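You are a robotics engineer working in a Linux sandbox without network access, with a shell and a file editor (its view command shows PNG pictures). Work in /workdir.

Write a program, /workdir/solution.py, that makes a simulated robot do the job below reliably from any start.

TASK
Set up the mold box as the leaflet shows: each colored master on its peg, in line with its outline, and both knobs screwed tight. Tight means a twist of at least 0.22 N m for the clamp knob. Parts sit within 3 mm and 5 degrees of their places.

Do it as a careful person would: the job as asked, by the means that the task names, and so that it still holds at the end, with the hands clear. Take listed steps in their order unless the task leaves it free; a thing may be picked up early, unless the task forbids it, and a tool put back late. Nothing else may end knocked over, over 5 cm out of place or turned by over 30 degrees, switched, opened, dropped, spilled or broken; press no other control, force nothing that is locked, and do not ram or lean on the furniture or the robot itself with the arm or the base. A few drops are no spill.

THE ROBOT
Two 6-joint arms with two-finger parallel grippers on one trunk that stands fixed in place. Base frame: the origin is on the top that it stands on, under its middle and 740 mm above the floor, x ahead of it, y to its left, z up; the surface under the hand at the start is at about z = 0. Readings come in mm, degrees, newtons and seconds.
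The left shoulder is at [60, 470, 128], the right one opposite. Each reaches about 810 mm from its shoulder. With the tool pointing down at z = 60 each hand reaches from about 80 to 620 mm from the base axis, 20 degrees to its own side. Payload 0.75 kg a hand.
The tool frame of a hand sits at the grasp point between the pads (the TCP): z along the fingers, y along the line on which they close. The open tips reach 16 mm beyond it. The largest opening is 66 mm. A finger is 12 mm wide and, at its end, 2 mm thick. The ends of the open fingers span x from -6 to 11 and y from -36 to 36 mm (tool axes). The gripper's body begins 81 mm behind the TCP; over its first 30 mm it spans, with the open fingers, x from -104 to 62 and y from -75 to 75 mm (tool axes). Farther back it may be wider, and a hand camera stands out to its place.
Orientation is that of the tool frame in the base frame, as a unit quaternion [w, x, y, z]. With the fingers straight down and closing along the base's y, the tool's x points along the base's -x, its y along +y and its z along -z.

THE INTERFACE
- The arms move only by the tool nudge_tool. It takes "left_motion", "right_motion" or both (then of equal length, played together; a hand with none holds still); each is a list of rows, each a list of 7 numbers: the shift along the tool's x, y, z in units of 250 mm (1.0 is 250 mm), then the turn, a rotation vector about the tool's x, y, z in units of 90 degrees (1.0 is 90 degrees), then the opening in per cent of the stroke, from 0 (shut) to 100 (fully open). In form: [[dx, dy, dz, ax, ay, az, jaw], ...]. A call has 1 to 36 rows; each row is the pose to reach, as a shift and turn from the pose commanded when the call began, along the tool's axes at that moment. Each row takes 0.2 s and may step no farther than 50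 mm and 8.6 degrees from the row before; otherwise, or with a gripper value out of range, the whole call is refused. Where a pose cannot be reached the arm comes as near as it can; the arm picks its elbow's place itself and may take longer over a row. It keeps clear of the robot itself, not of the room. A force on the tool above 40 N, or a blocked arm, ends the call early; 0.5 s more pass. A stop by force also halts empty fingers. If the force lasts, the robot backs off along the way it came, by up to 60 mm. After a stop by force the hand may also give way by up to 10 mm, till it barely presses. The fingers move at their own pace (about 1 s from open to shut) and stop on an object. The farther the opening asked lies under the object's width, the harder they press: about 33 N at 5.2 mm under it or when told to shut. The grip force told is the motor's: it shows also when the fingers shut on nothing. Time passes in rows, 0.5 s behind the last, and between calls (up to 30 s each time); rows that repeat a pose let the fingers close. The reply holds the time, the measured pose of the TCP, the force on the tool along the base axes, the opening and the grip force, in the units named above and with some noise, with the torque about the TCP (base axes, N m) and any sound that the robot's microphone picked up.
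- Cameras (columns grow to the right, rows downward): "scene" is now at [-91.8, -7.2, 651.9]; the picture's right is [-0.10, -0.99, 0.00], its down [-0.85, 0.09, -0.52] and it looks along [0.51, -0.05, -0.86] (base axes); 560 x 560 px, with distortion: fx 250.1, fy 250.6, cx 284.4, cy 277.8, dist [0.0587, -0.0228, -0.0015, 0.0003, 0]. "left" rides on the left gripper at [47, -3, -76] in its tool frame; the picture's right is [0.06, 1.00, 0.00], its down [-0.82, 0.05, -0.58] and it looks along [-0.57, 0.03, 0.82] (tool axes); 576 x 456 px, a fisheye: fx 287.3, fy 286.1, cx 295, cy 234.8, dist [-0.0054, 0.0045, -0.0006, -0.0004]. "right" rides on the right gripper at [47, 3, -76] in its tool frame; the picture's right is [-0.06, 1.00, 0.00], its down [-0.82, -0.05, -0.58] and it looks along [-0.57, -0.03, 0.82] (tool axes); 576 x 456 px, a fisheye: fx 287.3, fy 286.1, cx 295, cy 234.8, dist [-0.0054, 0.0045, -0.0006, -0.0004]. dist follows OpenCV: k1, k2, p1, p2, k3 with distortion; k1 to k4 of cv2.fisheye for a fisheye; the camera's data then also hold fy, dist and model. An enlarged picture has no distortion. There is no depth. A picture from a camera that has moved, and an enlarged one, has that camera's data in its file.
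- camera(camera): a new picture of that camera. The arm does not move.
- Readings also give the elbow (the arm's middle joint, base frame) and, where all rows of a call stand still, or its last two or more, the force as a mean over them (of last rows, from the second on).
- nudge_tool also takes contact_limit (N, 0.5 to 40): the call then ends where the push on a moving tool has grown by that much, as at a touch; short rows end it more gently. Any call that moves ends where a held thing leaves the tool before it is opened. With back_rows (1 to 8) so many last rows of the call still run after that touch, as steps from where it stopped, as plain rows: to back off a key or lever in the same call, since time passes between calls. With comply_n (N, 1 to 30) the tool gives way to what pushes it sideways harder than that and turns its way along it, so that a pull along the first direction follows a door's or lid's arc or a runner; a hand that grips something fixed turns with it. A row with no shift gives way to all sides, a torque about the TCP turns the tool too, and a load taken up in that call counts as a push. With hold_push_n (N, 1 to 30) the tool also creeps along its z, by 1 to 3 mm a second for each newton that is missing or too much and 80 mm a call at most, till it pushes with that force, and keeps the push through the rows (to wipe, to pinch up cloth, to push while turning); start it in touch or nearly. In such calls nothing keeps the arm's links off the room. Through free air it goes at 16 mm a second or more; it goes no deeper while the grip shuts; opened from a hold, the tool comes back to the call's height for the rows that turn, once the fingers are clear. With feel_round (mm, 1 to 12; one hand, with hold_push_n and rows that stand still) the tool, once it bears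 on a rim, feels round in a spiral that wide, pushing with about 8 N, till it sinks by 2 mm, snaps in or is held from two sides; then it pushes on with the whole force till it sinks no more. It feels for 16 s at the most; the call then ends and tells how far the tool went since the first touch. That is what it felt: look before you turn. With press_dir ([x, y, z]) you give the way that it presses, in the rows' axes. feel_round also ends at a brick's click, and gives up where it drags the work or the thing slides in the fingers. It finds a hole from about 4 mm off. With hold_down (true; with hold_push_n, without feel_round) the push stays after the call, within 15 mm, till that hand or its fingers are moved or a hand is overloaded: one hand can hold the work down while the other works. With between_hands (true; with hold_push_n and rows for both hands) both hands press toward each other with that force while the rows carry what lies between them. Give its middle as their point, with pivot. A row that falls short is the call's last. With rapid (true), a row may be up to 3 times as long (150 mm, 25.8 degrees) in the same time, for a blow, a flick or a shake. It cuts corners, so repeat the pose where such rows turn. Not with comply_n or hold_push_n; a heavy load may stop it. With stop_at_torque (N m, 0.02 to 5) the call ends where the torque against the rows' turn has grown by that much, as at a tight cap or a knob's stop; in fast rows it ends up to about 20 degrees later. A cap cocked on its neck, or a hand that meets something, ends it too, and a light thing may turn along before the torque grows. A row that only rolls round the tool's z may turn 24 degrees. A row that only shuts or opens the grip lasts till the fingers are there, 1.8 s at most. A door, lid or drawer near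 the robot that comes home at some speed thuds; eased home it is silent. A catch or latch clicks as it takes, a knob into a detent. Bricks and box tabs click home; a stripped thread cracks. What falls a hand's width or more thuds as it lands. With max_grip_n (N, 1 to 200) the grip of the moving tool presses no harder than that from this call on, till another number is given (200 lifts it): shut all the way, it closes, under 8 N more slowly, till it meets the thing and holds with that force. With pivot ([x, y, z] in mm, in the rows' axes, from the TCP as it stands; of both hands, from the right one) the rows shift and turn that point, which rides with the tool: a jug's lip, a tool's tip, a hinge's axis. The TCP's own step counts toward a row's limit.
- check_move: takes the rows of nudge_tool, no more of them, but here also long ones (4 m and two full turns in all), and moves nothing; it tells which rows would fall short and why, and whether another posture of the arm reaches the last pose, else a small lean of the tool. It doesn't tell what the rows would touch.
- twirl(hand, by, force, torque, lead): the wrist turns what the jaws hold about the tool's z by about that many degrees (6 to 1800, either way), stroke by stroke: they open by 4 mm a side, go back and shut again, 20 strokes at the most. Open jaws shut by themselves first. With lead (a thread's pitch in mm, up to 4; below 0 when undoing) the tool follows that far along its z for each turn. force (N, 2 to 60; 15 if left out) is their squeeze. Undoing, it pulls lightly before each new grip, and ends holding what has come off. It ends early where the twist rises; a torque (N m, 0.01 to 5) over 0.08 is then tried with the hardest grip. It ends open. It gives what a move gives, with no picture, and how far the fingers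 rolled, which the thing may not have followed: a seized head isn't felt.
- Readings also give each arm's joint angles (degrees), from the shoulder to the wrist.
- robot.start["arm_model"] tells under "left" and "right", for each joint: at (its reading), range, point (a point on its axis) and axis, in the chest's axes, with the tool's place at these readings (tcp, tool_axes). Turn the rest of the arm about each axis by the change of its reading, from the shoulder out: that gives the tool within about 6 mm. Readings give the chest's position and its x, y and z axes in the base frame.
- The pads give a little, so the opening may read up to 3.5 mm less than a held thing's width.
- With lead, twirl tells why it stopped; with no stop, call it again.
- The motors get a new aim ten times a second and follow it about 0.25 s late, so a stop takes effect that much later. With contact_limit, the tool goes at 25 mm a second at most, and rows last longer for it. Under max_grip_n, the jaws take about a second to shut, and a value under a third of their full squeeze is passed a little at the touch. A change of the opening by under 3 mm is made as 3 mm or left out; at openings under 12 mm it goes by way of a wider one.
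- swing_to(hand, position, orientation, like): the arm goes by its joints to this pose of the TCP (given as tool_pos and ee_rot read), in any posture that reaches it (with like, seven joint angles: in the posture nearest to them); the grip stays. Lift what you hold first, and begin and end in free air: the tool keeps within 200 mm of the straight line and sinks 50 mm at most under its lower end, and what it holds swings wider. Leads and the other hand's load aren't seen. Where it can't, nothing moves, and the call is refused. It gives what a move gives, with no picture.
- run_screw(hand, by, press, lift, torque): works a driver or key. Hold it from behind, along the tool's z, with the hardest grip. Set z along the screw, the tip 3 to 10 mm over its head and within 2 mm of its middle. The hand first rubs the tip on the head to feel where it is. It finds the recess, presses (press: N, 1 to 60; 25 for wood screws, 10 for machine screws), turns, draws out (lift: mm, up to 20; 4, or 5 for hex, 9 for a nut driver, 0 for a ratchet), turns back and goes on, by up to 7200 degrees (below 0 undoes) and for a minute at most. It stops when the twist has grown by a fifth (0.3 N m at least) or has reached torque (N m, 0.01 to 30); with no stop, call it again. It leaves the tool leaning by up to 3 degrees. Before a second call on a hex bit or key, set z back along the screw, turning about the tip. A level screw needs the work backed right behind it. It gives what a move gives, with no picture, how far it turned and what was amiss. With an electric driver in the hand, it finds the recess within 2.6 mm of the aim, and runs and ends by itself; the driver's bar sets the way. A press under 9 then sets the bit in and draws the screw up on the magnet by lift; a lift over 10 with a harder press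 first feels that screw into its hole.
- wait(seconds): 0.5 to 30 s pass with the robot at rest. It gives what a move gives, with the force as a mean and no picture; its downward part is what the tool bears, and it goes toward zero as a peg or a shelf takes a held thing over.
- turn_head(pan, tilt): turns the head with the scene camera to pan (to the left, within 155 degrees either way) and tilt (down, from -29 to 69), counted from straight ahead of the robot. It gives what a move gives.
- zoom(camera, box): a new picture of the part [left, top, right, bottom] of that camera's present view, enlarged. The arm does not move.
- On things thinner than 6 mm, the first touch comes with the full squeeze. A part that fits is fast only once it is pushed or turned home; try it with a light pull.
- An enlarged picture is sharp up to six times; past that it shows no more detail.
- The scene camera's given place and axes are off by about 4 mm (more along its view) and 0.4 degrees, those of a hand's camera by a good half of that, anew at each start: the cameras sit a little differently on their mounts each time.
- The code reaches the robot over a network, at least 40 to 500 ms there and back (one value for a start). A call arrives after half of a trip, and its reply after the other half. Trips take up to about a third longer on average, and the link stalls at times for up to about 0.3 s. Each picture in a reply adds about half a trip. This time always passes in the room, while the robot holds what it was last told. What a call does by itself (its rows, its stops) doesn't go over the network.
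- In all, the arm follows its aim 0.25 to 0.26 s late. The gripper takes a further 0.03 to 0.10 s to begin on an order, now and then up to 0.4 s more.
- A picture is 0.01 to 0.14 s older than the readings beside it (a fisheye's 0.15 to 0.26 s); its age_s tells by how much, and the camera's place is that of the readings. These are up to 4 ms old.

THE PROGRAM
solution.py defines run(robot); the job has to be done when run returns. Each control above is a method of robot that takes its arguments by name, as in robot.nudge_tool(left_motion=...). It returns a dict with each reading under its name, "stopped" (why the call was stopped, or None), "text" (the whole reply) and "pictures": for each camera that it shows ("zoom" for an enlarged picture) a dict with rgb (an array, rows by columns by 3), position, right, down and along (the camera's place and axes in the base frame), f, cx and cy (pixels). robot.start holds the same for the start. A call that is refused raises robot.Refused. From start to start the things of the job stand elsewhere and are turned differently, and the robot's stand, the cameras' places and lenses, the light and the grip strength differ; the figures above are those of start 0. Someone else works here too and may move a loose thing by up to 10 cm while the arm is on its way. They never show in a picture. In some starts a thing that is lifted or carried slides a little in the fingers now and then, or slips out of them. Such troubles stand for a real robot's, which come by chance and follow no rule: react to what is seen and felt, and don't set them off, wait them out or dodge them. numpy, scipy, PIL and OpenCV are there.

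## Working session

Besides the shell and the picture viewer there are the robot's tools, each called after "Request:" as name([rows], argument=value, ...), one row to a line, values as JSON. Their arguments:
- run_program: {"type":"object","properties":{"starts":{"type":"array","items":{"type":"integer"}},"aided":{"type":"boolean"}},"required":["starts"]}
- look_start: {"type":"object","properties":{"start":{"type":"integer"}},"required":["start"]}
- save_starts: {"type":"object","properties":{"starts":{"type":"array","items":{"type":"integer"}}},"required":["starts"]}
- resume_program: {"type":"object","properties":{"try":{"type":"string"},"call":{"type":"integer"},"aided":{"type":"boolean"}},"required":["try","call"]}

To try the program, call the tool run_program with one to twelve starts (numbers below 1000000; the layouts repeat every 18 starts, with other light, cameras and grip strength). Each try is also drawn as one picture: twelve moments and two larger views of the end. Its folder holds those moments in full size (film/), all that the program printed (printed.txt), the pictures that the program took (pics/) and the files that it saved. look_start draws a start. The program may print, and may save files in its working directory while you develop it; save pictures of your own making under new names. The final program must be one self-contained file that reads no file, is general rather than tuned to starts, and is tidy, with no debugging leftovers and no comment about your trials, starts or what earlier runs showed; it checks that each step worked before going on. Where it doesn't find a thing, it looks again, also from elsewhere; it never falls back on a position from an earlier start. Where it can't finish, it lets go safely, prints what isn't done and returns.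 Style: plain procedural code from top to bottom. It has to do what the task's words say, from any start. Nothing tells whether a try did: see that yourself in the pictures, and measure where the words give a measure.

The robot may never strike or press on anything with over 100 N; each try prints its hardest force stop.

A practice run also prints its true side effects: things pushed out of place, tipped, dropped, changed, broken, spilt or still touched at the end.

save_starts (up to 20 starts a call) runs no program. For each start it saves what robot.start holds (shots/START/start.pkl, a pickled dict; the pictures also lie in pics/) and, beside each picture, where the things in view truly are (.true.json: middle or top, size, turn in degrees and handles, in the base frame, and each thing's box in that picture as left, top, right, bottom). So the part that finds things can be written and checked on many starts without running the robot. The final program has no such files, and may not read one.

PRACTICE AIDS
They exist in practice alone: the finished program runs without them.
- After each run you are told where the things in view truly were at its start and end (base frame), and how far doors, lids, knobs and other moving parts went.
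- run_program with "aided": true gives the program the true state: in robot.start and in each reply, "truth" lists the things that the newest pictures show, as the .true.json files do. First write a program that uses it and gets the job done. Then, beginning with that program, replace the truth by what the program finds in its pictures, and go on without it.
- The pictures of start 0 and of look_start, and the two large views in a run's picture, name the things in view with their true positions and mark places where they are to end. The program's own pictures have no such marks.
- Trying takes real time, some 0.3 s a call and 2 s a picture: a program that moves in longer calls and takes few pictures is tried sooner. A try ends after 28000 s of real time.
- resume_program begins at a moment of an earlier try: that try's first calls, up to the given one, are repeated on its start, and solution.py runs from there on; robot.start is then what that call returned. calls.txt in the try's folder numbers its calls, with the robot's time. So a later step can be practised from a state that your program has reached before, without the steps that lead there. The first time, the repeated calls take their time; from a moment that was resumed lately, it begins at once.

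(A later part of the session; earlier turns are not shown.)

```bash
cd /workdir && cat solution.py | head -700
```

```text
"""Sets up the mold box: masters on their pegs, long walls, short walls, frame, and both knobs screwed tight.

Things are found by fitting models of their edges to the pictures. The base plate is the reference for the head
camera and both arms. Each part is looked at before it is gripped, in the fingers, and again on its seat.
"""
from itertools import product

import cv2
import numpy as np
from scipy.ndimage import gaussian_filter1d
from scipy.spatial import ConvexHull
from scipy.spatial.transform import Rotation


# ---------------------------------------------------------------- poses (4 x 4, mm)

def pose(R=None, p=(0, 0, 0)):
    T = np.eye(4)
    T[:3, 3] = p
    if R is not None:
        T[:3, :3] = R
    return T


def turn(vector):
    return cv2.Rodrigues(np.array(vector, float))[0]


def turn_of(R):
    return Rotation.from_matrix(R[:3, :3]).as_rotvec()


def flat(x=0.0, y=0.0, z=0.0, yaw=0.0):
    return pose(turn([0, 0, np.radians(yaw)]), (x, y, z))


def tipped(roll=0.0, pitch=0.0, about=(0, 0, 0)):
    """A turn about the x and y axes through a point."""
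    return flat(*about) @ pose(turn(np.radians([0, pitch, 0])) @ turn(np.radians([roll, 0, 0]))) @ inv(flat(*about))


def inv(T):
    return pose(T[:3, :3].T, -T[:3, :3].T @ T[:3, 3])


def moved(T, points):
    return np.asarray(points, float) @ T[:3, :3].T + T[:3, 3]


def raised(T, height):
    return flat(z=height) @ T


def backed(tool, way):
    """The tool's pose drawn back, as nearly upward as it can go without moving along its line of closing."""
    closing = tool[:3, 1]
    return flat(*way * unit((0, 0, 1) - closing[2] * closing - 0.02 * tool[:3, 2])) @ tool


def yaw_of(T):
    return np.degrees(np.arctan2(T[1, 0], T[0, 0]))


def tilt_of(T):
    return np.degrees(np.arccos(np.clip(T[2, 2], -1, 1)))


def wrap(angle, period=360.0):
    return (angle + period / 2) % period - period / 2


def gap(T, goal):
    """Shift and turn (base axes, about T's origin) that take T to the goal."""
    return np.r_[goal[:3, 3] - T[:3, 3], turn_of(goal[:3, :3] @ T[:3, :3].T)]


def stepped(T, step):
    return pose(turn(step[3:]) @ T[:3, :3], T[:3, 3] + step[:3])


def length(v):
    return float(np.linalg.norm(v))


def unit(v):
    return v / (np.linalg.norm(v, axis=-1, keepdims=True) + 1e-12)


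# ---------------------------------------------------------------- shapes of the things

COLOURS = {
    "table": (190, 165, 115), "plate": (115, 122, 128), "floor": (205, 208, 200),
    "long wall": (210, 210, 203), "short wall": (50, 100, 195), "frame": (210, 110, 30),
    "wood": (75, 52, 40), "knob": (50, 50, 52), "heart": (215, 115, 150), "star": (205, 170, 30),
    "drop": (100, 55, 150), "hexagon": (45, 125, 55), "paper": (190, 190, 180), "hole": (20, 18, 18),
    "unknown": (np.nan,) * 3,
}
PEGS = {"hexagon": (34, -25), "drop": (-34, -27), "star": (34, 22), "heart": (-34, 24)}
STUDS = (-102.2, 102.2)
PLATE_LEVEL = 2.0
REST_HEIGHT = 14.0


def ring(radius, n, start=0.0):
    a = np.radians(start + np.arange(n) * 360 / n)
    return np.c_[np.cos(a), np.sin(a)] * np.reshape(radius, (-1, 1))


def rectangle(x0, x1, y0, y1):
    return np.array([(x0, y0), (x1, y0), (x1, y1), (x0, y1)], float)


def mirrored(half):
    """A closed outline from its right half, listed from the bottom to the top."""
    half = np.array(half, float)
    return np.vstack([half, half[-2:0:-1] * (-1, 1)])


def at_height(outline, z):
    return np.c_[outline, np.full(len(outline), float(z))]


def new_body(shiny=False):
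    """Of two faces of a shiny body, either may look the brighter."""
    return {"solids": [], "edges": [], "inks": [], "shiny": shiny}


def add_solid(body, points, colour):
    planes = np.unique(ConvexHull(points).equations.round(5), axis=0)
    body["solids"].append((planes, np.array(COLOURS[colour], float), np.array(points, float)))


def add_block(body, outline, z0, z1, colour):
    add_solid(body, np.vstack([at_height(outline, z0), at_height(outline, z1)]), colour)


def add_edges(body, starts, ends, ink="unknown"):
    """Edges to fit; with an ink they are printed lines."""
    body["edges"] += list(zip(starts, ends))
    body["inks"] += [COLOURS[ink]] * len(starts)


def add_loop(body, points, ink="unknown"):
    add_edges(body, points, np.roll(points, -1, axis=0), ink)


def add_prism_edges(body, one, other):
    add_loop(body, one)
    add_loop(body, other)
    add_edges(body, one, other)


def add_bar(body, one, other, colour):
    add_solid(body, np.vstack([one, other]), colour)
    add_prism_edges(body, one, other)


OUTLINES = {
    "hexagon": ring(18.5, 6),
    "drop": mirrored([(0, -15.6), (6.8, -14.1), (12.5, -9.0), (14.5, -1.9), (12.3, 5.6), (0, 21.3)]),
    "star": ring([11.55, 20.85] * 5, 10, 54),
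    "heart": mirrored([(0, -18.9), (8.6, -11.3), (15.5, -3.1), (18.5, 5.6), (16.4, 12.7), (10.5, 15.9),
                       (4.7, 15.0), (0, 10.6)]),
    "knob": ring([15.55, 16.25, 17.0, 16.25] * 7, 28, 13.1),
}


def plate_body():
    body = new_body()
    for outline, z0, z1, colour in ((rectangle(-125, 125, -80, 80), 0, 10, "plate"),
                                    (rectangle(-70, 70, -50, 50), 10, 16, "floor")):
        add_bar(body, at_height(outline, z0), at_height(outline, z1), colour)
    for side in (1, -1):
        rail = rectangle(59 * side, 68.1 * side, 10, 19.2)
        add_bar(body, *(np.c_[np.full(4, x), rail] for x in (-50, 50)), "plate")
        for end in (1, -1):
            stop = rectangle(95.9 * end, 104.2 * end, 48.7 * side, 60.1 * side)
            add_bar(body, at_height(stop, 10), at_height(stop, 19.1), "plate")
    for x in STUDS:
        add_block(body, ring(3.3, 6) + (x, 0), 10, 77, "unknown")
    for kind, peg in PEGS.items():
        add_loop(body, at_height(OUTLINES[kind] * 1.05 + peg, 17.1), kind)
        add_block(body, ring(5.3, 6) + peg, 16, 25, "unknown")
    return body


def prism_body(kind, z0, z1, sectors):
    body, outline = new_body(shiny=kind in PEGS), OUTLINES[kind]
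    for part in np.array_split(np.arange(len(outline)), sectors):
        piece = outline[np.append(part, part[-1] + 1) % len(outline)]
        add_block(body, np.vstack([piece, (0, 0)]), z0, z1, kind)
    add_prism_edges(body, at_height(outline, z0), at_height(outline, z1))
    return body


def knob_body():
    """A lobed head on a hub, with a hole through both."""
    body = prism_body("knob", 6, 18.7, 7)
    add_block(body, ring(10, 8), 0, 6, "knob")
    add_block(body, ring(3.4, 7, 38.8), 18, 18.8, "hole")
    add_loop(body, at_height(ring(3.4, 7, 38.8), 18.8))
    return body


def wall_body(kind, half, back, slot_end, open_side):
    """A wall along x; its two slots reach from the open side's height to slot_end."""
    body, inner, outer = new_body(), half - 25, half - 16
    for x0, x1, z in ((-half, -outer, open_side), (-inner, inner, open_side), (outer, half, open_side),
                      (-half, half, slot_end)):
        add_block(body, rectangle(x0, x1, -4, 4), back, z, kind)
    face = np.array([(half, back), (half, open_side), (outer, open_side), (outer, slot_end),
                     (inner, slot_end), (inner, open_side)], float)
    face = np.vstack([face, face[::-1] * (-1, 1)])
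    add_prism_edges(body, *(np.insert(face, 1, y, axis=1) for y in (-4, 4)))
    return body


def frame_body():
    body = new_body()
    for side in (1, -1):
        add_block(body, rectangle(-84.4, 84.4, 50.4 * side, 64.4 * side), 0, 8, "frame")
        add_block(body, rectangle(70.4 * side, 84.4 * side, -64.4, 64.4), 0, 8, "frame")
        add_block(body, rectangle(70.4 * side, 119.5 * side, -16, 16), 0, 8, "frame")
    end = np.array([(84.4, -64.4), (84.4, -16), (119.5, -16), (119.5, 16), (84.4, 16), (84.4, 64.4)])
    for outline in (np.vstack([end, -end]), rectangle(-70.4, 70.4, -50.4, 50.4)):
        add_prism_edges(body, at_height(outline, 0), at_height(outline, 8))
    return body


def blocks_body(blocks, colour):
    body = new_body()
    for *sides, z0, z1 in blocks:
        add_block(body, rectangle(*sides), z0, z1, colour)
    return body


def leaflet_body():
    """The leaning sheet; the origin is the middle of its lower edge, y points behind it."""
    body = new_body()
    sheet = np.array([(-210, 0, 2), (210, 0, 2), (210, 136, 265), (-210, 136, 265)], float)
    add_solid(body, np.vstack([sheet, sheet + (0, 4, -2)]), "paper")
    low = np.vstack([sheet[3] * 0.35 + sheet[0] * 0.65, sheet[:2], sheet[2] * 0.35 + sheet[1] * 0.65])
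    add_edges(body, low[:-1], low[1:])
    return body


def mast_body():
    body = new_body()
    add_block(body, ring(48, 8), 0, 15, "unknown")
    add_solid(body, np.vstack([at_height(ring(28, 8), 0), at_height(ring(28, 8) - (110, 0), 560)]), "unknown")
    return body


def gripper_body(opening, margin=0.0, housing=True):
    """Fingers and housing in the tool frame."""
    body = blocks_body([(-104, 62, -75, 75, -111, -81), (-55, 75, -45, 45, -200, -111)] if housing else [], "unknown")
    for side in (1, -1):
        cuts = [at_height(rectangle(x0 - margin, x1 + margin, side * (opening - margin) / 2,
                                    side * (opening / 2 + thick + margin)), z + margin)
                for x0, x1, thick, z in ((-1, 9.5, 2, 16), (-18, 22, 12, -31), (-25, 29, 28, -46), (-28, 29, 40, -81))]
        add_solid(body, np.vstack(cuts[:2]), "unknown")
        add_solid(body, np.vstack(cuts[1:]), "unknown")
    return body


def joined(parts):
    """One body made of several (body, pose)."""
    whole = new_body()
    for body, T in parts:
        whole["solids"] += [(planes @ inv(T), colour, moved(T, points)) for planes, colour, points in body["solids"]]
        whole["edges"] += [tuple(moved(T, edge)) for edge in body["edges"]]
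        whole["inks"] += body["inks"]
    return whole


def top_only(body):
    top = corners(body)[:, 2].max()
    edges = [(start, end) for start, end in body["edges"] if start[2] == end[2] == top]
    return dict(body, edges=edges, inks=body["inks"][:len(edges)])


def corners(body):
    return np.vstack([points for _, _, points in body["solids"]])


def skin(body, spacing=9.0):
    """Points spread along the edges and diagonals of the body's faces."""
    spread = []
    for _, _, points in body["solids"]:
        triangles = ConvexHull(points).simplices
        for a, b in points[np.unique(np.sort(np.stack([triangles, np.roll(triangles, 1, 1)], -1).reshape(-1, 2)), axis=0)]:
            spread.append(np.linspace(a, b, 2 + int(length(b - a) / spacing)))
    spread = np.vstack(spread)
    return spread[np.unique(np.round(spread / 3), axis=0, return_index=True)[1]]


def distance(body, T, points):
    """About how far the nearest of the points is from the body; below zero inside it."""
    local = moved(inv(T), points)
    return min((local @ planes[:, :3].T + planes[:, 3]).max(1).min() for planes, _, _ in body["solids"])


BODIES = {
    "plate": plate_body(), "frame": frame_body(), "leaflet": leaflet_body(), "mast": mast_body(),
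    "arm foot": blocks_body([(-230, 105, -105, 105, 0, 25), (-65, 65, -65, 65, 0, 175)], "unknown"),
    "hexagon": prism_body("hexagon", 0, 18, 1), "drop": prism_body("drop", 0, 18, 1),
    "star": prism_body("star", 0, 18, 5), "heart": prism_body("heart", 0, 18, 2), "knob": knob_body(),
    "long wall": wall_body("long wall", 95, 0, 22, 45), "short wall": wall_body("short wall", 75, 45, 23, 0),
    "rack": blocks_body([(-40, 40, -81, 81, 0, 6)] + [(-40, 40, y - 10, y + 10, 0, 18) for y in (-63, -21, 21, 63)],
                        "wood"),
    "rest": blocks_body([(-62, -50, -68, 68, 0, 14), (50, 62, -68, 68, 0, 14), (-56, 56, -8, 8, 0, 6)], "wood"),
}
# of a master that stands on something only the top outline shows clearly
STANDING = dict(BODIES, **{kind: top_only(BODIES[kind]) for kind in PEGS})
SYMMETRY = {"hexagon": 6, "drop": 1, "star": 5, "heart": 1, "knob": 7, "long wall": 2, "short wall": 2, "frame": 2}


# ---------------------------------------------------------------- pictures and edge fitting

def tone(rgb):
    """Brightness and two hue values on a log scale, so that a shadow changes only the first."""
    return np.log(rgb + 6.0) @ np.array([[0.33, 0.33, 0.33], [0.71, -0.71, 0.0], [0.41, 0.41, -0.82]]).T


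def camera_pose(picture):
    axes = np.c_[picture["right"], picture["down"], picture["along"]]
    return pose(Rotation.from_matrix(axes).as_matrix(), picture["position"])


def make_view(picture, at, cover=()):
    """A picture with its camera's pose; cover lists (body, pose) of what hides things in it alone."""
    return dict(picture, at=at, image=picture["rgb"].astype(np.float32), cover=list(cover))


def project(view, points):
    x, y, z = np.moveaxis(moved(inv(view["at"]), points), -1, 0)
    k = view.get("dist", np.zeros(5))
    if view.get("model") == "fisheye":
        r = np.hypot(x, y) + 1e-9
        a = np.arctan2(r, z)
        s = a * (1 + k[0] * a ** 2 + k[1] * a ** 4 + k[2] * a ** 6 + k[3] * a ** 8) / r
        x, y = x * s, y * s
    else:
        x, y = x / np.maximum(z, 1), y / np.maximum(z, 1)
        r2 = np.minimum(x * x + y * y, 3)
        s = 1 + k[0] * r2 + k[1] * r2 ** 2 + k[4] * r2 ** 3
        x, y = (x * s + 2 * k[2] * x * y + k[3] * (r2 + 2 * x * x),
                y * s + k[2] * (r2 + 2 * y * y) + 2 * k[3] * x * y)
    return np.stack([view["f"] * x + view["cx"], view.get("fy", view["f"]) * y + view["cy"]], -1)


def cast(origin, targets, bodies):
    """For rays through the targets: how far along they first hit a body, the colour expected there, and which body."""
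    rays = targets - origin
    reach, which = np.full(len(rays), np.inf), np.full(len(rays), -1)
    colour = np.tile(np.array(COLOURS["table"], float), (len(rays), 1))
    for number, (body, T) in enumerate(bodies):
        start, ways = moved(inv(T), origin), rays @ T[:3, :3]
        for planes, paint, _ in body["solids"]:
            slope = ways @ planes[:, :3].T
            t = -(planes[:, :3] @ start + planes[:, 3]) / np.where(np.abs(slope) < 1e-9, 1e-9, slope)
            entry = np.where(slope < 0, t, -np.inf)
            enter, leave = entry.max(1), np.where(slope >= 0, t, np.inf).min(1)
            hit = (enter < leave) & (enter > 0) & (enter < reach)
            face = planes[entry[hit].argmax(1), :3]
            light = 0.62 + 0.38 * np.clip(face @ T[2, :3], 0, 1)[:, None]
            gloss = 0.7 * (1 + np.sum(face * unit(ways[hit]), 1))[:, None] ** 3
            colour[hit] = paint * light * (1 - gloss) + gloss * np.array([135, 128, 112])
            reach[hit], which[hit] = enter[hit], number
    return reach, colour, which


def edge_points(view, body, T, others):
    """Points on the body's edges that this view should show, with the colours on their two sides."""
    ends = np.array(body["edges"])
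    seen = project(view, moved(T, ends))
    size = np.linalg.norm(seen[:, 1] - seen[:, 0], axis=1)
    count = np.where(size < 3, 0, np.clip(size // (3 if size.sum() < 700 else 5), 1, 60)).astype(int)
    edge = np.repeat(np.arange(len(ends)), count)
< truncated lines 380-393 >
... - view["cy"]) < 0.52 * columns
    rays = np.concatenate([point + aside * k for k in (0, -1.0, -3.2, 1.0, 3.2)])
    reach, colour, which = cast(eye, rays, [(body, T)] + list(others) + view["cover"])
    colour, inner = colour.reshape(5, -1, 3), (which.reshape(5, -1)[1:] == 0).all(0) & body["shiny"]
    ink = np.array(body["inks"], float)[edge]
    printed = ~np.isnan(ink[:, 0])
    low, high = np.where(printed[:, None], ink, colour[1]), colour[3]
    with np.errstate(invalid="ignore"):
        keep &= (1 - reach[:len(edge)]) * far < 0.4
        keep &= (np.abs(colour[1] - colour[2]).max(1) < 12) & (np.abs(colour[3] - colour[4]).max(1) < 12)
        keep &= np.linalg.norm((tone(high) - tone(low)) * (0.8, 1, 1), axis=1) > 0.12
        keep &= np.abs(high - low).max(1) > 18
    found = dict(edge=edge, part=part, local=local, pixel=pixel, normal=normal, low=low, high=high, printed=printed,
                 inner=inner)
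    return {name: values[keep] for name, values in found.items()}


def colours_at(image, pixels):
    pixels = pixels.astype(np.float32)
    return cv2.remap(image, pixels[..., 0], pixels[..., 1], cv2.INTER_LINEAR, borderMode=cv2.BORDER_REPLICATE)


def likeness(points, low, high):
    """0 to 1: how well the colours seen on the two sides (points by trials) match the expected ones."""
    seen_low, seen_high = tone(low), tone(high)
    want_low, want_high = tone(points["low"])[:, None], tone(points["high"])[:, None]
    seen, want = seen_high - seen_low, want_high - want_low
    weights = np.ones(want.shape)
    weights[..., 0] = 0.8 / (1 + np.sum(want[..., 1:] ** 2, -1) / 0.3 ** 2)
    seen, want = seen * weights, want * weights
    seen[..., 0] *= np.where(points["inner"][:, None] & (seen[..., 0] * want[..., 0] < 0), -1, 1)
    strength = np.clip(np.sum(seen * want, -1) / np.sum(want * want, -1) / 0.4, 0, 1)
    agreement = np.clip(np.sum(unit(seen) * unit(want), -1), 0, 1) ** 2
    off = 0
    for seen, want in ((seen_low, want_low), (seen_high, want_high)):
        colourful = np.linalg.norm(want[..., 1:], axis=-1)
        off = off + np.sum((seen - want)[..., 1:] ** 2, -1) / (0.3 + 0.4 * colourful) ** 2
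        off = off + (np.maximum(np.abs(seen[..., 0] - want[..., 0] + 0.3) - 0.8, 0) / 0.3) ** 2
    return strength * agreement * np.exp(-off / 2)


def best_shift(view, points, T, reach, turns):
    """Slides and turns the body in the level plane, up to reach mm; gives the best match and its pose."""
    some = {name: values[::max(1, len(values) // 180)] for name, values in points.items()}
    image = cv2.GaussianBlur(view["image"], (0, 0), 1.3)
    point = moved(T, some["local"])
    middle, side = point.mean(0), 3.5 * some["normal"][:, None]
    step = max(2.8 * np.median(np.linalg.norm(point - view["at"][:3, 3], axis=1)) / view["f"], reach / 18)
    steps = np.arange(-np.ceil(reach / step), np.ceil(reach / step) + 1) * step
    shifts = np.stack(np.meshgrid(steps, steps, [0]), -1).reshape(-1, 3)
    printed, best = some["printed"][:, None, None], (-1, T)
    for angle in turns:
        spin = flat(*middle, angle) @ flat(*-middle)
        tried = project(view, moved(spin, point)[:, None] + shifts)
        before, on, after = (colours_at(image, tried + side * k) for k in (-1, 0, 1))
        score = likeness(some, np.where(printed, on, before), np.where(printed, (before + after) / 2, after)).mean(0)
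        score *= 1 - 0.05 * np.sum(shifts ** 2, 1) / reach ** 2
        if score.max() > best[0]:
            best = (score.max(), flat(*shifts[score.argmax()]) @ spin @ T)
    return best


def find_edges(view, points, reach):
    """Across each expected edge: the places of the edges in the picture, and how like the expected one each is."""
    t = np.arange(-reach - 4, reach + 5.0)
    normal = points["normal"][:, None]
    across = points["pixel"][:, None] + t[:, None] * normal
    along = normal[..., ::-1] * (1, -1)
    profile = sum(colours_at(view["image"], across + along * k) for k in (-1.3, 0, 1.3)) / 3
    sharp, soft = (gaussian_filter1d(profile, s, axis=1, mode="nearest") for s in (0.6, 1.2))
    printed = points["printed"][:, None, None]

    def by(values, k):
        return np.roll(values, -k, axis=1)

    low = np.where(printed, sharp, by(sharp, -2))
    high = np.where(printed, (by(sharp, -4) + by(sharp, 4)) / 2, by(sharp, 2))
    line = np.sum(((by(soft, -3) + by(soft, 3)) / 2 - soft) * unit(points["high"] - points["low"])[:, None], -1)
    answer = np.where(printed[..., 0], line, np.linalg.norm(by(sharp, 1) - by(sharp, -1), axis=-1))
    before, after = by(answer, -1), by(answer, 1)
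    peak = (answer > before) & (answer >= after) & (answer > 2) & (np.abs(t) <= reach)
    place = t + np.clip((after - before) / np.maximum(2 * (2 * answer - before - after), 1e-6), -0.5, 0.5)
    return place, np.where(peak, likeness(points, low, high), 0)


def edge_slopes(view, points, T):
    """How far each point lies across its edge from where it was expected, and how the pose changes that."""
    point = moved(T, points["local"])
    pixel = project(view, point)
    slope = np.stack([np.sum((project(view, point + d) - pixel) * points["normal"], 1) / 0.05
                      for d in np.eye(3) * 0.05], 1)
    return np.sum((pixel - points["pixel"]) * points["normal"], 1), np.c_[slope, np.cross(point - T[:3, 3], slope)]


def belief(shift, angle, axes=np.eye(4)):
    """Information matrix for a pose known to so many mm and degrees (one value, or one for each of the axes)."""
    both = np.kron(np.eye(2), axes[:3, :3])
    return both @ np.diag(1 / np.r_[np.ones(3) * shift, np.ones(3) * np.radians(angle)] ** 2) @ both.T


def fit(views, body, guess, known, others=(), reach=7, search=0, turns=(0,)):
    """Fits the body's pose to the edges in the views, from a guess with the information matrix known.

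    Gives the pose, the share and number of edge points found, the number expected, and the information."""
    T, number, expected, information = guess, 0, 0, known
    if search:
        points = edge_points(views[0], body, T, others)
        if len(points["edge"]) < 12:
            return {"at": T, "share": 0.0, "number": 0, "expected": 0, "known": known}
        T = best_shift(views[0], points, T, search, turns)[1]
    for span, widths in ((reach, np.geomspace(reach / 2, 1.2, 5)), (3, (1.5, 1.0, 0.8, 0.8))):
        seen = [(view, edge_points(view, body, T, others)) for view in views]
        seen = [(view, points, *find_edges(view, points, span)) for view, points in seen if len(points["edge"])]
        for width in widths:
            information, pull, number, expected = known.copy(), known @ gap(T, guess), 0, 0
            for view, points, place, like in seen:
                off, slopes = edge_slopes(view, points, T)
                miss = place - off[:, None]
                weight = like * np.exp(-(miss / width) ** 2 / 2)
                pick = np.arange(len(off)), weight.argmax(1)
                weighted = slopes.T * weight[pick] / max(width, 1.0) ** 2
                information += weighted @ slopes
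                pull += weighted @ miss[pick]
                number += int(np.sum((like[pick] > 0.2) & (np.abs(miss[pick]) < 1.3)))
                expected += len(off)
            T = stepped(T, np.linalg.solve(information, pull))
    return {"at": T, "share": number / max(expected, 1), "number": number, "expected": expected, "known": information}


# ---------------------------------------------------------------- the arms

JOINTS = [0, 1, 3, 4, 5, 6]
SIDES = {"left": 1, "right": -1}
DOWN = pose(np.diag([-1.0, 1.0, -1.0]))
FRICTION = np.radians([0.32, 0.8, -0.65, 0.3, 0.3, 0.4])
REACH = 596.0

job = {}
arms = {}
things = {}


def new_arm(start, hand):
    """The arm's chain, and what is learnt about it: error holds joint offsets, a base shift and the camera's seat."""
    model, chest = start["arm_model"][hand], np.array(start["chest position"])
    tool = pose(Rotation.from_matrix(np.array(model["tool_axes"]).T).as_matrix(), model["tcp"] + chest)
    q = np.radians(model["at"])[JOINTS]
    doubt = np.r_[np.radians([1.2, 1.2, 1.2, 3, 3, 3]), 6, 6, 4, 1.6, 1.6, 1.6, np.radians([0.3, 0.3, 0.3])]
    return {"hand": hand, "axes": unit(np.array(model["axis"])[JOINTS]), "points": model["point"] + chest,
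            "zero": q, "limits": np.radians(model["range"])[JOINTS], "tool": tool,
            "mount": inv(tool) @ camera_pose(start["pictures"][hand]),
            "error": np.zeros(15), "doubt": np.diag(doubt ** 2), "fix": np.eye(4), "bias": np.zeros(6),
            "q": q, "target": q, "aim": tool, "lost": True, "jaw": 66.0, "width": 66.0, "load": None}


def other_arm(arm):
    return next(other for other in arms.values() if other is not arm)


def forward(arm, q):
    """The tool's pose as the joints tell it, with each joint's axis and a point on it."""
    T, axes, points = np.eye(4), [], []
    for axis, point, angle in zip(arm["axes"], arm["points"][JOINTS], q - arm["zero"]):
        axes.append(T[:3, :3] @ axis)
        points.append(moved(T, point))
        R = turn(axis * angle)
        T = T @ pose(R, point - R @ point)
    return T @ arm["tool"], np.array(axes), np.array(points)


def solve(arm, T, q):
    """The joint angles near q that give the pose T, or None."""
    for _ in range(30):
        at, axes, points = forward(arm, q)
        slopes = np.vstack([np.cross(axes, at[:3, 3] - points).T, axes.T])
        step = np.linalg.lstsq(slopes, gap(at, T), rcond=None)[0]
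        q = q + step / max(1.0, np.abs(step).max() / 0.4)
        if np.abs(step).max() < 1e-3:
            return q
    return None


def real(arm, q, error=None):
    """Where the tool truly is at these joint readings."""
    error = arm["error"] if error is None else error
    return arm["fix"] @ flat(*error[6:9]) @ forward(arm, q + error[:6])[0]


def eye(arm, q, error):
    return real(arm, q, error) @ arm["mount"] @ stepped(np.eye(4), error[9:])


def wrist_from_shoulder(arm, T):
    return moved(T, (0, 0, -200)) - arm["points"][1] - arm["error"][6:9]


def joints_for(arm, T):
    """The joint readings, elbow up, that truly put the tool at T, or None if it is out of reach."""
    wrist = wrist_from_shoulder(arm, T)
    if length(wrist) > REACH + 6 or length(wrist[:2]) < 110:
        return None
    heading, side = np.degrees(np.arctan2(wrist[1], wrist[0])), SIDES[arm["hand"]]
    seed = np.radians([-side * heading, 10, 90, 0, 80, side * wrap(yaw_of(T @ DOWN) - heading)])
    q = solve(arm, inv(arm["fix"] @ flat(*arm["error"][6:9])) @ T, seed)
    if q is None:
        return None
    q = wrap(q - arm["error"][:6], 2 * np.pi)
    inside = (q > arm["limits"][:, 0] + 0.05) & (q < arm["limits"][:, 1] - 0.05)
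    return q if inside.all() and q[2] > 0.35 else None


def within_reach(arm, T):
    """The pose, drawn toward the shoulder if the arm would not get there."""
    wrist = wrist_from_shoulder(arm, T)
    excess = length(wrist[:2]) - np.sqrt(max(REACH ** 2 - wrist[2] ** 2, 0))
    return flat(*(-max(excess, 0) * unit(wrist[:2]))) @ T


def sag(arm, q):
    """How far the joints come to rest from their command."""
    T, axes, points = forward(arm, q)
    masses = [(0.7 * points[2] + 0.3 * points[1], 0.8), (points[3], 0.6), ((points[5] + T[:3, 3]) / 2, 1.0)]
    shoulder, elbow = (sum(np.cross(centre - points[j], (0, 0, -0.00981 * mass)) @ axes[j]
                           for centre, mass in masses[j - 1:]) for j in (1, 2))
    return np.radians([0, 0.125 * shoulder, 0.17 * elbow, 0, 0, 0]) + arm["bias"]


def aim_for(arm, q):
    return forward(arm, q - sag(arm, q))[0]


def take_readings(reply):
    for hand, arm in arms.items():
        T = pose(Rotation.from_quat(np.roll(reply[hand + "_ee_rot"], -1)).as_matrix(), reply[hand + "_tool_pos"])
        q = np.radians(reply[hand + "_joint angles"])[JOINTS]
        exact = solve(arm, T, q)
        arm.update(q=q if exact is None else exact, width=reply[hand + "_width"],
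                   push=reply[hand + "_force"][2], twist=reply[hand + "_wrist_torque"][2])
    return reply


def lose_aim(arm):
    """After a stop the robot's command is only known to be near the tool."""
    arm.update(target=arm["q"], aim=forward(arm, arm["q"])[0], lost=True)


def swing(arm, q):
    """In free air: goes to these joint readings by an absolute command."""
    aim = aim_for(arm, q)
    angles = np.degrees(np.insert(q, 2, 0))
    take_readings(job["robot"].swing_to(hand=arm["hand"], position=aim[:3, 3].tolist(), like=angles.tolist(),
                                        orientation=np.roll(Rotation.from_matrix(aim[:3, :3]).as_quat(), 1).tolist()))
    arm.update(target=q, aim=aim, lost=False)


def row_for(arm, aim):
    step = inv(arm["aim"]) @ aim
    return [*(step[:3, 3] / 250).tolist(), *(turn_of(step) / (np.pi / 2)).tolist(), float(arm["jaw"] / 0.66)]


def play(arm, path, **options):
    """Runs through a list of joint readings; False if the robot stopped on the way."""
    aims, last = [], arm["aim"]
    for q in path:
        step = gap(last, aim_for(arm, q))
        count = int(max(length(step[:3]) / 46, length(step[3:]) / 0.14)) + 1
        aims += [stepped(last, step * (k + 1) / count) for k in range(count)]
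        last = aims[-1]
    while aims:
        rows = [row_for(arm, aim) for aim in aims[:36]]
        count = next((k for k, row in enumerate(rows) if length(row[3:6]) > 1.6), len(rows))
        reply = take_readings(job["robot"].nudge_tool(**{arm["hand"] + "_motion": rows[:count]}, **options))
        if reply["stopped"] or "out of reach" in reply["text"]:
            lose_aim(arm)
            return False
        arm["aim"], aims = aims[count - 1], aims[count:]
    arm["target"] = path[-1]
    return True


def line(arm, start, end, step):
    """Joint readings that take the tool along a straight line, with rows of about step mm."""
    a, b = forward(arm, start)[0][:3, 3], forward(arm, end)[0][:3, 3]
    spin = max(np.abs(end - start)[[0, 5]].sum(), np.abs(end - start)[3:5].max())
    path = []
    for part in np.linspace(0, 1, 2 + int(max(length(b - a) / step, spin / 0.135)))[1:]:
        q = start + (end - start) * part
        exact = solve(arm, pose(forward(arm, q)[0][:3, :3], a + (b - a) * part), q)
        path.append(q if exact is None else exact)
    return path


def shaken(path, strength):
    """The path with a tremor on it that keeps the joints from sticking."""
    strength = np.ones(len(path)) * strength
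    return [q + FRICTION * strength[k] * (-1) ** (k // 2) for k, q in enumerate(path)]


def glide(arm, goal, step=25.0, tremor=0.0):
    q = joints_for(arm, goal)
    return q is not None and play(arm, shaken(line(arm, arm["target"], q, step), tremor) + [q, q])


def settle(arm, goal, within=0.8, tries=3):
    """Brings the tool to rest at the goal, in spite of the joints' friction."""
    for _ in range(tries):
        q = joints_for(arm, goal)
        fading = np.linspace(1.7, 0.6, 16)
```

```bash
cd /workdir && sed -n 700,1080p solution.py
```

```text
        fading = np.linspace(1.7, 0.6, 16)
        if q is None or not play(arm, line(arm, arm["target"], q, 15) + shaken([q] * 16, fading) + [q, q]):
            return False
        miss = gap(real(arm, arm["q"]), goal)
        arm["bias"] = arm["bias"] + 0.5 * (arm["q"] - q)
        if length(miss[:2]) < within and abs(miss[2]) < 3 * within:
            break
    return True


def set_jaws(arm, opening):
    arm["jaw"] = float(np.clip(opening, 0, 66))
    rows = [row_for(arm, arm["aim"])] * 3
    if take_readings(job["robot"].nudge_tool(**{arm["hand"] + "_motion": rows}))["stopped"]:
        lose_aim(arm)


# ---------------------------------------------------------------- finding things

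MARKS = ("plate", "long wall", "short wall", "frame")


def add_thing(name, kind, at):
    """slot: a wall's pose in the rack; trail: places where it may have fallen; misses: grips that failed in a row."""
    things[name] = {"kind": kind, "at": at, "seated": False, "doubtful": False,
                    "slot": None, "trail": [], "tries": 0, "misses": 0}


def bodies_but(*names):
    return [(BODIES[thing["kind"]], thing["at"]) for name, thing in things.items()
            if name not in names and thing["at"] is not None]


def scene_view(point=None, radius=0.0):
    """The head camera's picture: all of it, or enlarged about a point."""
    if point is None:
        picture = job["overview"] = job["robot"].camera(camera="scene")["pictures"]["scene"]
    else:
        whole = dict(job["overview"], at=job["scene fix"] @ camera_pose(job["overview"]))
        size = min(whole["rgb"].shape[:2]) / 2
        half = np.clip(radius * whole["f"] / moved(inv(whole["at"]), point)[2], size / 6, size - 1)
        x, y = np.clip(project(whole, point), half, 2 * size - half - 1)
        box = [int(round(v)) for v in (x - half, y - half, x + half, y + half)]
        picture = job["robot"].zoom(camera="scene", box=box)["pictures"]["zoom"]
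    fingers = [(gripper_body(arm["width"], 4, housing=False), real(arm, arm["q"])) for arm in arms.values()]
    return make_view(picture, job["scene fix"] @ camera_pose(picture), fingers)


def hand_view(arm):
    picture = job["robot"].camera(camera=arm["hand"])["pictures"][arm["hand"]]
    exact = solve(arm, camera_pose(picture) @ inv(arm["mount"]), arm["q"])
    arm["q"] = arm["q"] if exact is None else exact
    view = make_view(picture, None)
    place_view(arm, view)
    return view


def place_view(arm, view):
    view["at"] = eye(arm, arm["q"], arm["error"])
    view["cover"] = [(gripper_body(each["width"], 2), real(each, each["q"])) for each in arms.values()]


def blobs(view, name, size, height, count):
    """The places on the table where a patch of this size and the thing's colour stands out, the clearest first."""
    cell, kind = 3.0, things[name]["kind"]
    grid = np.stack(np.meshgrid(np.arange(-60, 690, cell), np.arange(-600, 600, cell), [height], indexing="ij"), -1)[:, :, 0]
    pixels = project(view, grid)
    rows, columns = view["image"].shape[:2]
    shown = (pixels > 0).all(-1) & (pixels < (columns - 1, rows - 1)).all(-1)
    # much on the table is as dark as a knob
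    hiding = bodies_but(name) if kind == "knob" else bodies_but(*things.keys() - {"leaflet", "mast"})
    shown[shown] = np.isinf(cast(view["at"][:3, 3], grid[shown], view["cover"] + hiding)[0])
    seen = colours_at(view["image"], pixels) * job["white balance"].get(view.get("model"), 1.0)
    want = tone(np.array(COLOURS[kind]))
    off = tone(seen) - want
    unlike = np.sum(off[..., 1:] ** 2, -1) / (0.13 + 0.2 * length(want[1:])) ** 2
    unlike += (np.maximum(np.abs(off[..., 0] + 0.1) - 0.45, 0) / 0.25) ** 2
    like = (np.exp(-unlike / 2) * shown).astype(np.float32)
    score = cv2.GaussianBlur(like, (0, 0), size / cell) - 1.3 * cv2.GaussianBlur(like, (0, 0), 2.6 * size / cell)
    found = []
    while len(found) < count and score.max() > 0.15 / (1 + size / 10) ** 1.5:
        place = grid[np.unravel_index(score.argmax(), score.shape)]
        score[np.linalg.norm(grid - place, axis=-1) < 3 * size] = 0
        for _ in range(4):
            near = np.linalg.norm(grid - place, axis=-1) < 2.4 * size
            place = np.average(grid[near], axis=0, weights=like[near] ** 2 + 1e-9)
        found.append(place * (1, 1, 0))
    return found


def painted(view, body, T):
    """Whether a master shows its colour inside its outline too, as the printed one does not."""
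    ends, paint = corners(body), tone(body["solids"][0][1])[1:]
    inside = colours_at(view["image"], project(view, moved(T, (ends + ends.mean(0)) / 2))[None])[0]
    return not body["shiny"] or tone(np.median(inside, axis=0))[1:] @ paint > 0.4 * paint @ paint


def ranking(view, body, guesses, others, search, turns):
    """Each guess shifted to where it matches the view best, with its score; the best first."""
    seen = [(edge_points(view, body, guess, others), guess) for guess in guesses]
    ranked = [best_shift(view, points, guess, search, turns) for points, guess in seen if len(points["edge"]) >= 12]
    return sorted(ranked, key=lambda entry: -entry[0])


def identify(view, body, guesses, others, search, turns, known):
    """Fits the body from the most promising of several guesses."""
    fits = [fit([view], body, T, known, others, reach=6, search=6, turns=(-3.2, -1.6, 0, 1.6, 3.2))
            for _, T in ranking(view, body, guesses, others, search, turns)[:4]]
    fits = [found for found in fits if painted(view, body, found["at"])]
    return max(fits, key=lambda found: found["share"], default={"share": 0.0, "number": 0})


def all_round(place, period, heights=(0,), step=24.0):
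    return [flat(place[0], place[1], z, yaw) for z in heights
            for yaw in np.linspace(0, period, int(np.ceil(period / step)), endpoint=False)]


def find_plate():
    """Finds the base plate, and sets the head camera right by it: the plate lies level on the table."""
    view = scene_view()
    guesses = [flat(x, y, 0, yaw) for x in (200, 330) for y in (-70, 70) for yaw in (-90, 90)]
    found = identify(view, BODIES["plate"], guesses, [], 70, (-10, -5, 0, 5, 10), belief((40, 40, 0.3), (0.1, 0.1, 10)))
    if found["share"] < 0.4:
        return False
    table = colours_at(view["image"], project(view, moved(found["at"], at_height(ring(175, 200), 0)))[None])[0]
    job["white balance"] = {view.get("model"): COLOURS["table"] / np.median(table, axis=0)}
    view = scene_view(found["at"][:3, 3], 150)
    found = identify(view, BODIES["plate"], [found["at"] @ flat(yaw=yaw) for yaw in (0, 180)], [], 10, (-2, 0, 2),
                     belief(12, 1))
    if found["share"] < 0.5:
        return False
    found = fit([view], BODIES["plate"], found["at"], belief(12, 0.5))
    camera, middle = view["at"][:3, 3], found["at"][:3, 3]
    middle = middle + (camera - middle) * (middle[2] - PLATE_LEVEL) / (middle[2] - camera[2])
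    add_thing("plate", "plate", flat(*middle, yaw_of(found["at"])))
    job["scene fix"] = things["plate"]["at"] @ inv(found["at"])
    return True


def find_leaflet(view):
    guesses = [flat(500, y, 0, -90) for y in (-130, 0, 130)]
    found = identify(view, BODIES["leaflet"], guesses, [], 90, np.arange(-20, 21, 4), belief((30, 30, 0.3), (0.1, 0.1, 10)))
    add_thing("leaflet", "leaflet", found["at"] if found["share"] > 0.3 else None)
    return found["share"] > 0.3


def find_rack(view):
    """Finds the rack by the walls that still stand in it."""
    walls = {name: thing["slot"] for name, thing in things.items() if thing["slot"] is not None}
    body = joined([(BODIES["rack"], np.eye(4))] + [(BODIES[things[name]["kind"]], T) for name, T in walls.items()])
    others = bodies_but("rack", *walls)
    for place in blobs(view, "short wall 1", 50, 30, 2):
        found = identify(scene_view(place, 190), body, all_round(place, 360, step=15), others, 60, (-5, 0, 5),
                         belief((20, 20, 2), (0.3, 0.3, 10)))
        if found["share"] > 0.4:
            things["rack"]["at"] = found["at"]
            for name, T in walls.items():
                things[name]["at"] = found["at"] @ T
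            return True
    return False


def find_part(name, view):
    """Finds an upright master or knob, or the frame on its rest, anywhere in the head camera's view."""
    kind, others = things[name]["kind"], bodies_but(name)
    size, height, doubt = (55, REST_HEIGHT, 0.2) if kind == "frame" else (10, 0, 2)
    for place in blobs(view, name, size, 14, 8 if kind == "knob" else 3):
        found = identify(scene_view(place, 3 * size), STANDING[kind], all_round(place, 360 / SYMMETRY[kind], (height,)),
                         others, 5 + size * 0.6, (-8, 0, 8), belief((10, 10, doubt), (0.3, 0.3, 15)))
        if found["share"] > 0.4 and found["number"] > 15:
            things[name]["at"] = found["at"]
            return True
    return False


def without_twins(view, name):
    """The view with the other things of this one's kind painted over."""
    image = view["image"].copy()
    for other, thing in things.items():
        if other != name and thing["kind"] == things[name]["kind"] and thing["at"] is not None:
            shape = cv2.convexHull(project(view, moved(thing["at"], skin(BODIES[thing["kind"]]))).astype(np.int32))
            cv2.fillConvexPoly(image, shape, COLOURS["table"])
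            cv2.polylines(image, [shape], True, COLOURS["table"], 7)
    return dict(view, image=image)


def ways_to_lie(kind):
    """How a thing may come to rest, and the turns about the upright in which to try each."""
    if kind in OUTLINES:
        sides = [tipped(90) @ flat(yaw=spin) for spin in range(0, 360 // SYMMETRY[kind], 30)]
        return [tipped(0), tipped(180)] + sides, np.arange(0, 360, 15)
    return [tipped(roll) for roll in ((0, -15, 15) if kind == "frame" else np.arange(0, 360, 22.5))], np.arange(0, 180, 7.5)


def shows_underside(view, kind, at):
    """Whether a master's dark hole, or a knob's bright hub, shows on the face that is up at this pose."""
    radii = (6.5, 12.5) if kind == "knob" else (9.0, 3.5)
    rings = [moved(at, at_height(ring(radius, 16), 18 * (at[2, 2] > 0))) for radius in radii]
    bright, dark = tone(colours_at(view["image"], project(view, np.array(rings))))[..., 0]
    return np.median(bright) - np.percentile(dark, 25) > 0.25


def floors_at(name, place):
    """The heights on which the thing may lie about this place: the table's, and that of what stands there."""
    points = moved(place, skin(BODIES[things[name]["kind"]]) * (1, 1, 0))
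    reach = cast(place[:3, 3] + (0, 0, 1e5), points, bodies_but(name, "leaflet", "mast"))[0]
    top = np.percentile(np.clip(1e5 * (1 - reach), 0, 60), 70)
    return (0, top) if top > 8 else (0,)


def find_tumbled(name, views, place):
    """Finds a thing that lies in any way near the place; gives the best fit, or None."""
    kind, others, plain = things[name]["kind"], bodies_but(name), without_twins(views[0], name)
    body, points, (lies, turns) = BODIES[kind], skin(BODIES[kind]), ways_to_lie(kind)
    ranked, fits = [], []
    for lie, floor in product(lies, floors_at(name, place)):
        guesses = [place @ flat(yaw=yaw) @ lie @ flat(*-points.mean(0)) for yaw in turns]
        guesses = [raised(T, floor + 5 - moved(T, points)[:, 2].min()) for T in guesses]
        ranked += ranking(plain, body, guesses, [], 55, (0,))[:3]
    solid = bodies_but(name, *(other for other, thing in things.items()
                               if not thing["seated"] and thing["kind"] not in (kind, "plate", "leaflet")))
    for _, T in sorted(ranked, key=lambda entry: -entry[0])[:24]:
        T = fit(views, body, T, belief(10, 10), others, reach=12)["at"]
        found = fit(views, body, T, belief(6, 6), others, reach=8)
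        T, ends = found["at"], moved(found["at"], points)
        if kind in OUTLINES and abs(T[2, 2]) > 0.9 and any(shows_underside(view, kind, T) for view in views) != (T[2, 2] < 0):
            continue
        if ends[:, 2].min() > -11 and min(distance(other, at, ends) for other, at in solid) > -5:
            fits.append(dict(found, at=raised(T, max(0, -2 - ends[:, 2].min()))))
    fits = [found for found in fits if found["share"] > 0.45 and found["number"] > 30]
    return max(fits, key=lambda found: found["share"] * found["number"], default=None)


def place_under(kind, at):
    """The place on the table under the middle of a thing at this pose."""
    return flat(*moved(at, corners(BODIES[kind]).mean(0))[:2], 0, yaw_of(at))


def sight_racked(views):
    """Takes the poses of the walls in the rack from these views, where they show well."""
    for name, thing in things.items():
        if thing["slot"] is not None and thing["at"] is not None:
            found = fit(views, BODIES[thing["kind"]], thing["at"], belief((6, 6, 2), 2), bodies_but(name), search=8)
            if found["share"] > 0.5 and found["number"] > 60:
                thing["at"] = found["at"]


def sight_plate(arm, view, search=0):
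    """Sets the arm's model right by the plate, with the walls and the frame that are on it, in the hand camera's view."""
    plate, error, q = things["plate"]["at"], arm["error"], arm["q"]
    arm["fix"] = np.eye(4)
    place_view(arm, view)
    steps = np.sqrt(np.diag(arm["doubt"])) * 0.1
    slopes = np.stack([gap(plate, view["at"] @ inv(eye(arm, q, error + step)) @ plate) for step in np.diag(steps)], 1) / steps
    expected = slopes @ arm["doubt"] @ slopes.T + np.linalg.inv(belief(1.0, 0.25))
    known = np.linalg.inv(expected)
    parts = {name: (BODIES[thing["kind"]], inv(plate) @ thing["at"]) for name, thing in things.items()
             if thing["seated"] or name == "plate"}
    marks = joined([part for name, part in parts.items() if things[name]["kind"] in MARKS])
    body, others = dict(marks, solids=joined(parts.values())["solids"]), bodies_but(arm["load"], *parts)
    if arm["load"]:
        others.append((BODIES[things[arm["load"]]["kind"]], real(arm, q) @ arm["held"]))
    found = fit([view], body, plate, known, others, reach=14 if search else 9, search=search, turns=(-6, -3, 0, 3, 6))
    if search:
        found = fit([view], body, found["at"], known, others)
    if found["share"] < 0.4 or found["number"] < 50:
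        return False
    gain = arm["doubt"] @ slopes.T @ known
    arm["error"] = error + gain @ gap(plate, found["at"])
    arm["doubt"] = 1.03 * (arm["doubt"] - gain @ (expected - np.linalg.inv(found["known"])) @ gain.T)
    arm["fix"] = plate @ inv(found["at"]) @ view["at"] @ inv(eye(arm, q, arm["error"]))
    place_view(arm, view)
    return True


# ---------------------------------------------------------------- planning grips and ways

# x and y of the place between the pads, height of the fingertips, direction of closing, width there
GRIPS = {
    "hexagon": [(0, 0, 3.5, 90, 32)],
    "drop": [(0, -1.5, 3.5, 0, 29), (0, -1.5, 3.5, 180, 29), (0, 2.9, 3.5, 90, 37), (0, 2.9, 3.5, 270, 37)],
    "star": [(0, 3.3, 3.5, 90, 35), (0, 3.3, 3.5, 270, 35)],
    "heart": [(0, 4, 3.5, 0, 37), (0, 4, 3.5, 180, 37), (0, -1.9, 3.5, 90, 34), (0, -1.9, 3.5, 270, 34)],
    "knob": [(-0.4, 0, 5, 13, 33.5), (-0.4, 0, 5, 193, 33.5)],
    "long wall": [(-24, 0, 26, 90, 8)],
    "short wall": [(-22, 0, 19, 90, 8)],
    "frame": [(-10, 57.4, 0.5, 90, 14), (10, 57.4, 0.5, 270, 14)],
}
FLAT_SIDED = ("hexagon", "long wall", "short wall", "frame")
# how far above its seat a part first can touch something
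ENTRY = {"hexagon": 9, "drop": 9, "star": 9, "heart": 9, "knob": 7, "long wall": 11, "short wall": 45, "frame": 22}
SKINS = {kind: skin(BODIES[kind]) for kind in GRIPS}
GRIPPERS = {opening: (gripper_body(opening), skin(gripper_body(opening))) for opening in range(0, 69, 2)}


def grip_pose(grip, lean):
    """The tool's pose in the thing's frame; it leans about the line of closing."""
    x, y, tips, angle, _ = grip
    return flat(x, y, tips + 5 + 0.07 * abs(lean), angle - 90) @ DOWN @ tipped(pitch=lean) @ flat(-3, 0, -11)


def holds_of(grips, leans=(0, -14, 14, -26, 26), cost=0.0, turned=np.eye(4)):
    return [{"hold": turned @ grip_pose(grip, lean), "width": grip[4], "cost": cost + 0.7 * (lean / 14) ** 2}
            for grip in grips for lean in leans]


def rescue_holds(kind):
    """Holds for a thing that is hemmed in, lies on its side or is upside down."""
    ends = corners(BODIES[kind])
    half, height = ends[:, 0].max(), ends[:, 2].max()
    holds = holds_of(GRIPS[kind], (0, -14, 14, -26, 26, -40, 40))
    if kind == "frame":
        off_centre = [(x, 57.4, 0.5, 90, 14) for x in (-45, 45)] + [(77.4, y, 0.5, 0, 14) for y in (-33, 33)]
        return holds + holds_of(off_centre, cost=3)
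    if kind in OUTLINES:
        for angle in range(0, 360 // SYMMETRY[kind], 20):
            holds += holds_of([(0, 0, -3, 90, height)], (0,), 3, flat(0, 0, height / 2, angle) @ tipped(90))
        return holds + holds_of(GRIPS[kind], (-40, 40), 0, tipped(pitch=180, about=(0, 0, height / 2)))
    for x in (8 - half, 35 - half, -22, 22, half - 35, half - 8):
        for tips, cost in ((26, 0), (34, 2)):
            holds += holds_of([(x, 0, tips, 90, 8)], cost=cost + (x / 45) ** 2)
        for tips, cost in ((-11, 3), (-3.5, 4)) if abs(x) < half - 8 else ():
            holds += holds_of([(x, 0, tips, 90, height)], (0, -14, 14), cost + (x / 45) ** 2, flat(z=height / 2) @ tipped(90))
    return holds + holds_of(GRIPS[kind], (-26, 26), 3, tipped(180, about=(0, 0, height / 2)))


def obstacle(body, T, margin):
    return body, T, margin, moved(T, corners(body))


def obstacles_but(*names):
    """The other things, each with the margin to keep from it."""
    return [obstacle(BODIES[thing["kind"]], thing["at"], 0 if thing["kind"] in (*GRIPS, "plate", "rack", "rest") else 8)
            for name, thing in things.items() if name not in names and thing["at"] is not None]


def room(tool, opening, obstacles, load=None):
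    """How near the gripper, with the points of its load, comes to the table and the obstacles; 40 mm at most."""
    gripper, points = GRIPPERS[2 * int(np.ceil(opening / 2))]
    points = moved(tool, points if load is None else np.vstack([points, load]))
    low, high, nearest, tips = points.min(0) - 48, points.max(0) + 48, min(40.0, 3 * points[:, 2].min()), []
    for body, T, margin, ends in obstacles:
        if (ends.max(0) > low).all() and (ends.min(0) < high).all():
            nearest = min(nearest, distance(body, T, points) - margin)
            tips.append(ends)
    return min(nearest, distance(gripper, tool, np.vstack(tips))) if tips else nearest


def awkwardness(arm, tool, lift, opening, obstacles):
    """A cost for working at this pose: for little room, a stretched arm, and a wrist near its limits or straight."""
    if tool[2, 2] > -0.35:
        return np.inf
    q, above = joints_for(arm, tool), joints_for(arm, backed(tool, lift))
    if q is None or above is None or max(abs(q[5]), abs(above[5])) > np.radians(160) or min(q[4], above[4]) < 0.3:
        return np.inf
    space = min(room(backed(tool, way), opening, obstacles) for way in (5, lift))
    stretch = length(wrist_from_shoulder(arm, backed(tool, lift)))
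    if space < 1.5 or stretch > REACH:
        return np.inf
    return (5 / space) ** 2 + (max(stretch - 530, 0) / 45) ** 2 + (q[5] / 2.6) ** 4 + (0.45 / q[4]) ** 4


def turns_of(kind, at):
    """The poses that look the same as this one."""
    return [at @ flat(yaw=360 * k / SYMMETRY[kind]) for k in range(SYMMETRY[kind])]


def easiest_turn(arm, kind, at, hold, lift, opening, obstacles):
    """Of the thing's equivalent poses, the one that the arm gets at most easily, with its cost."""
    poses = turns_of(kind, at)
    costs = [awkwardness(arm, T @ hold, lift, opening, obstacles) for T in poses]
    return min(costs), poses[int(np.argmin(costs))]


def ways_to_take(name, at, holds=None):
    """All ways to take the thing when it is at this pose, the easiest first."""
    kind, obstacles, ways = things[name]["kind"], obstacles_but(name), []
    for arm in arms.values():
        for way in holds or holds_of(GRIPS[kind]):
            for spare in (18, 9):
                cost, turned = easiest_turn(arm, kind, at, way["hold"], 30, way["width"] + spare, obstacles)
```

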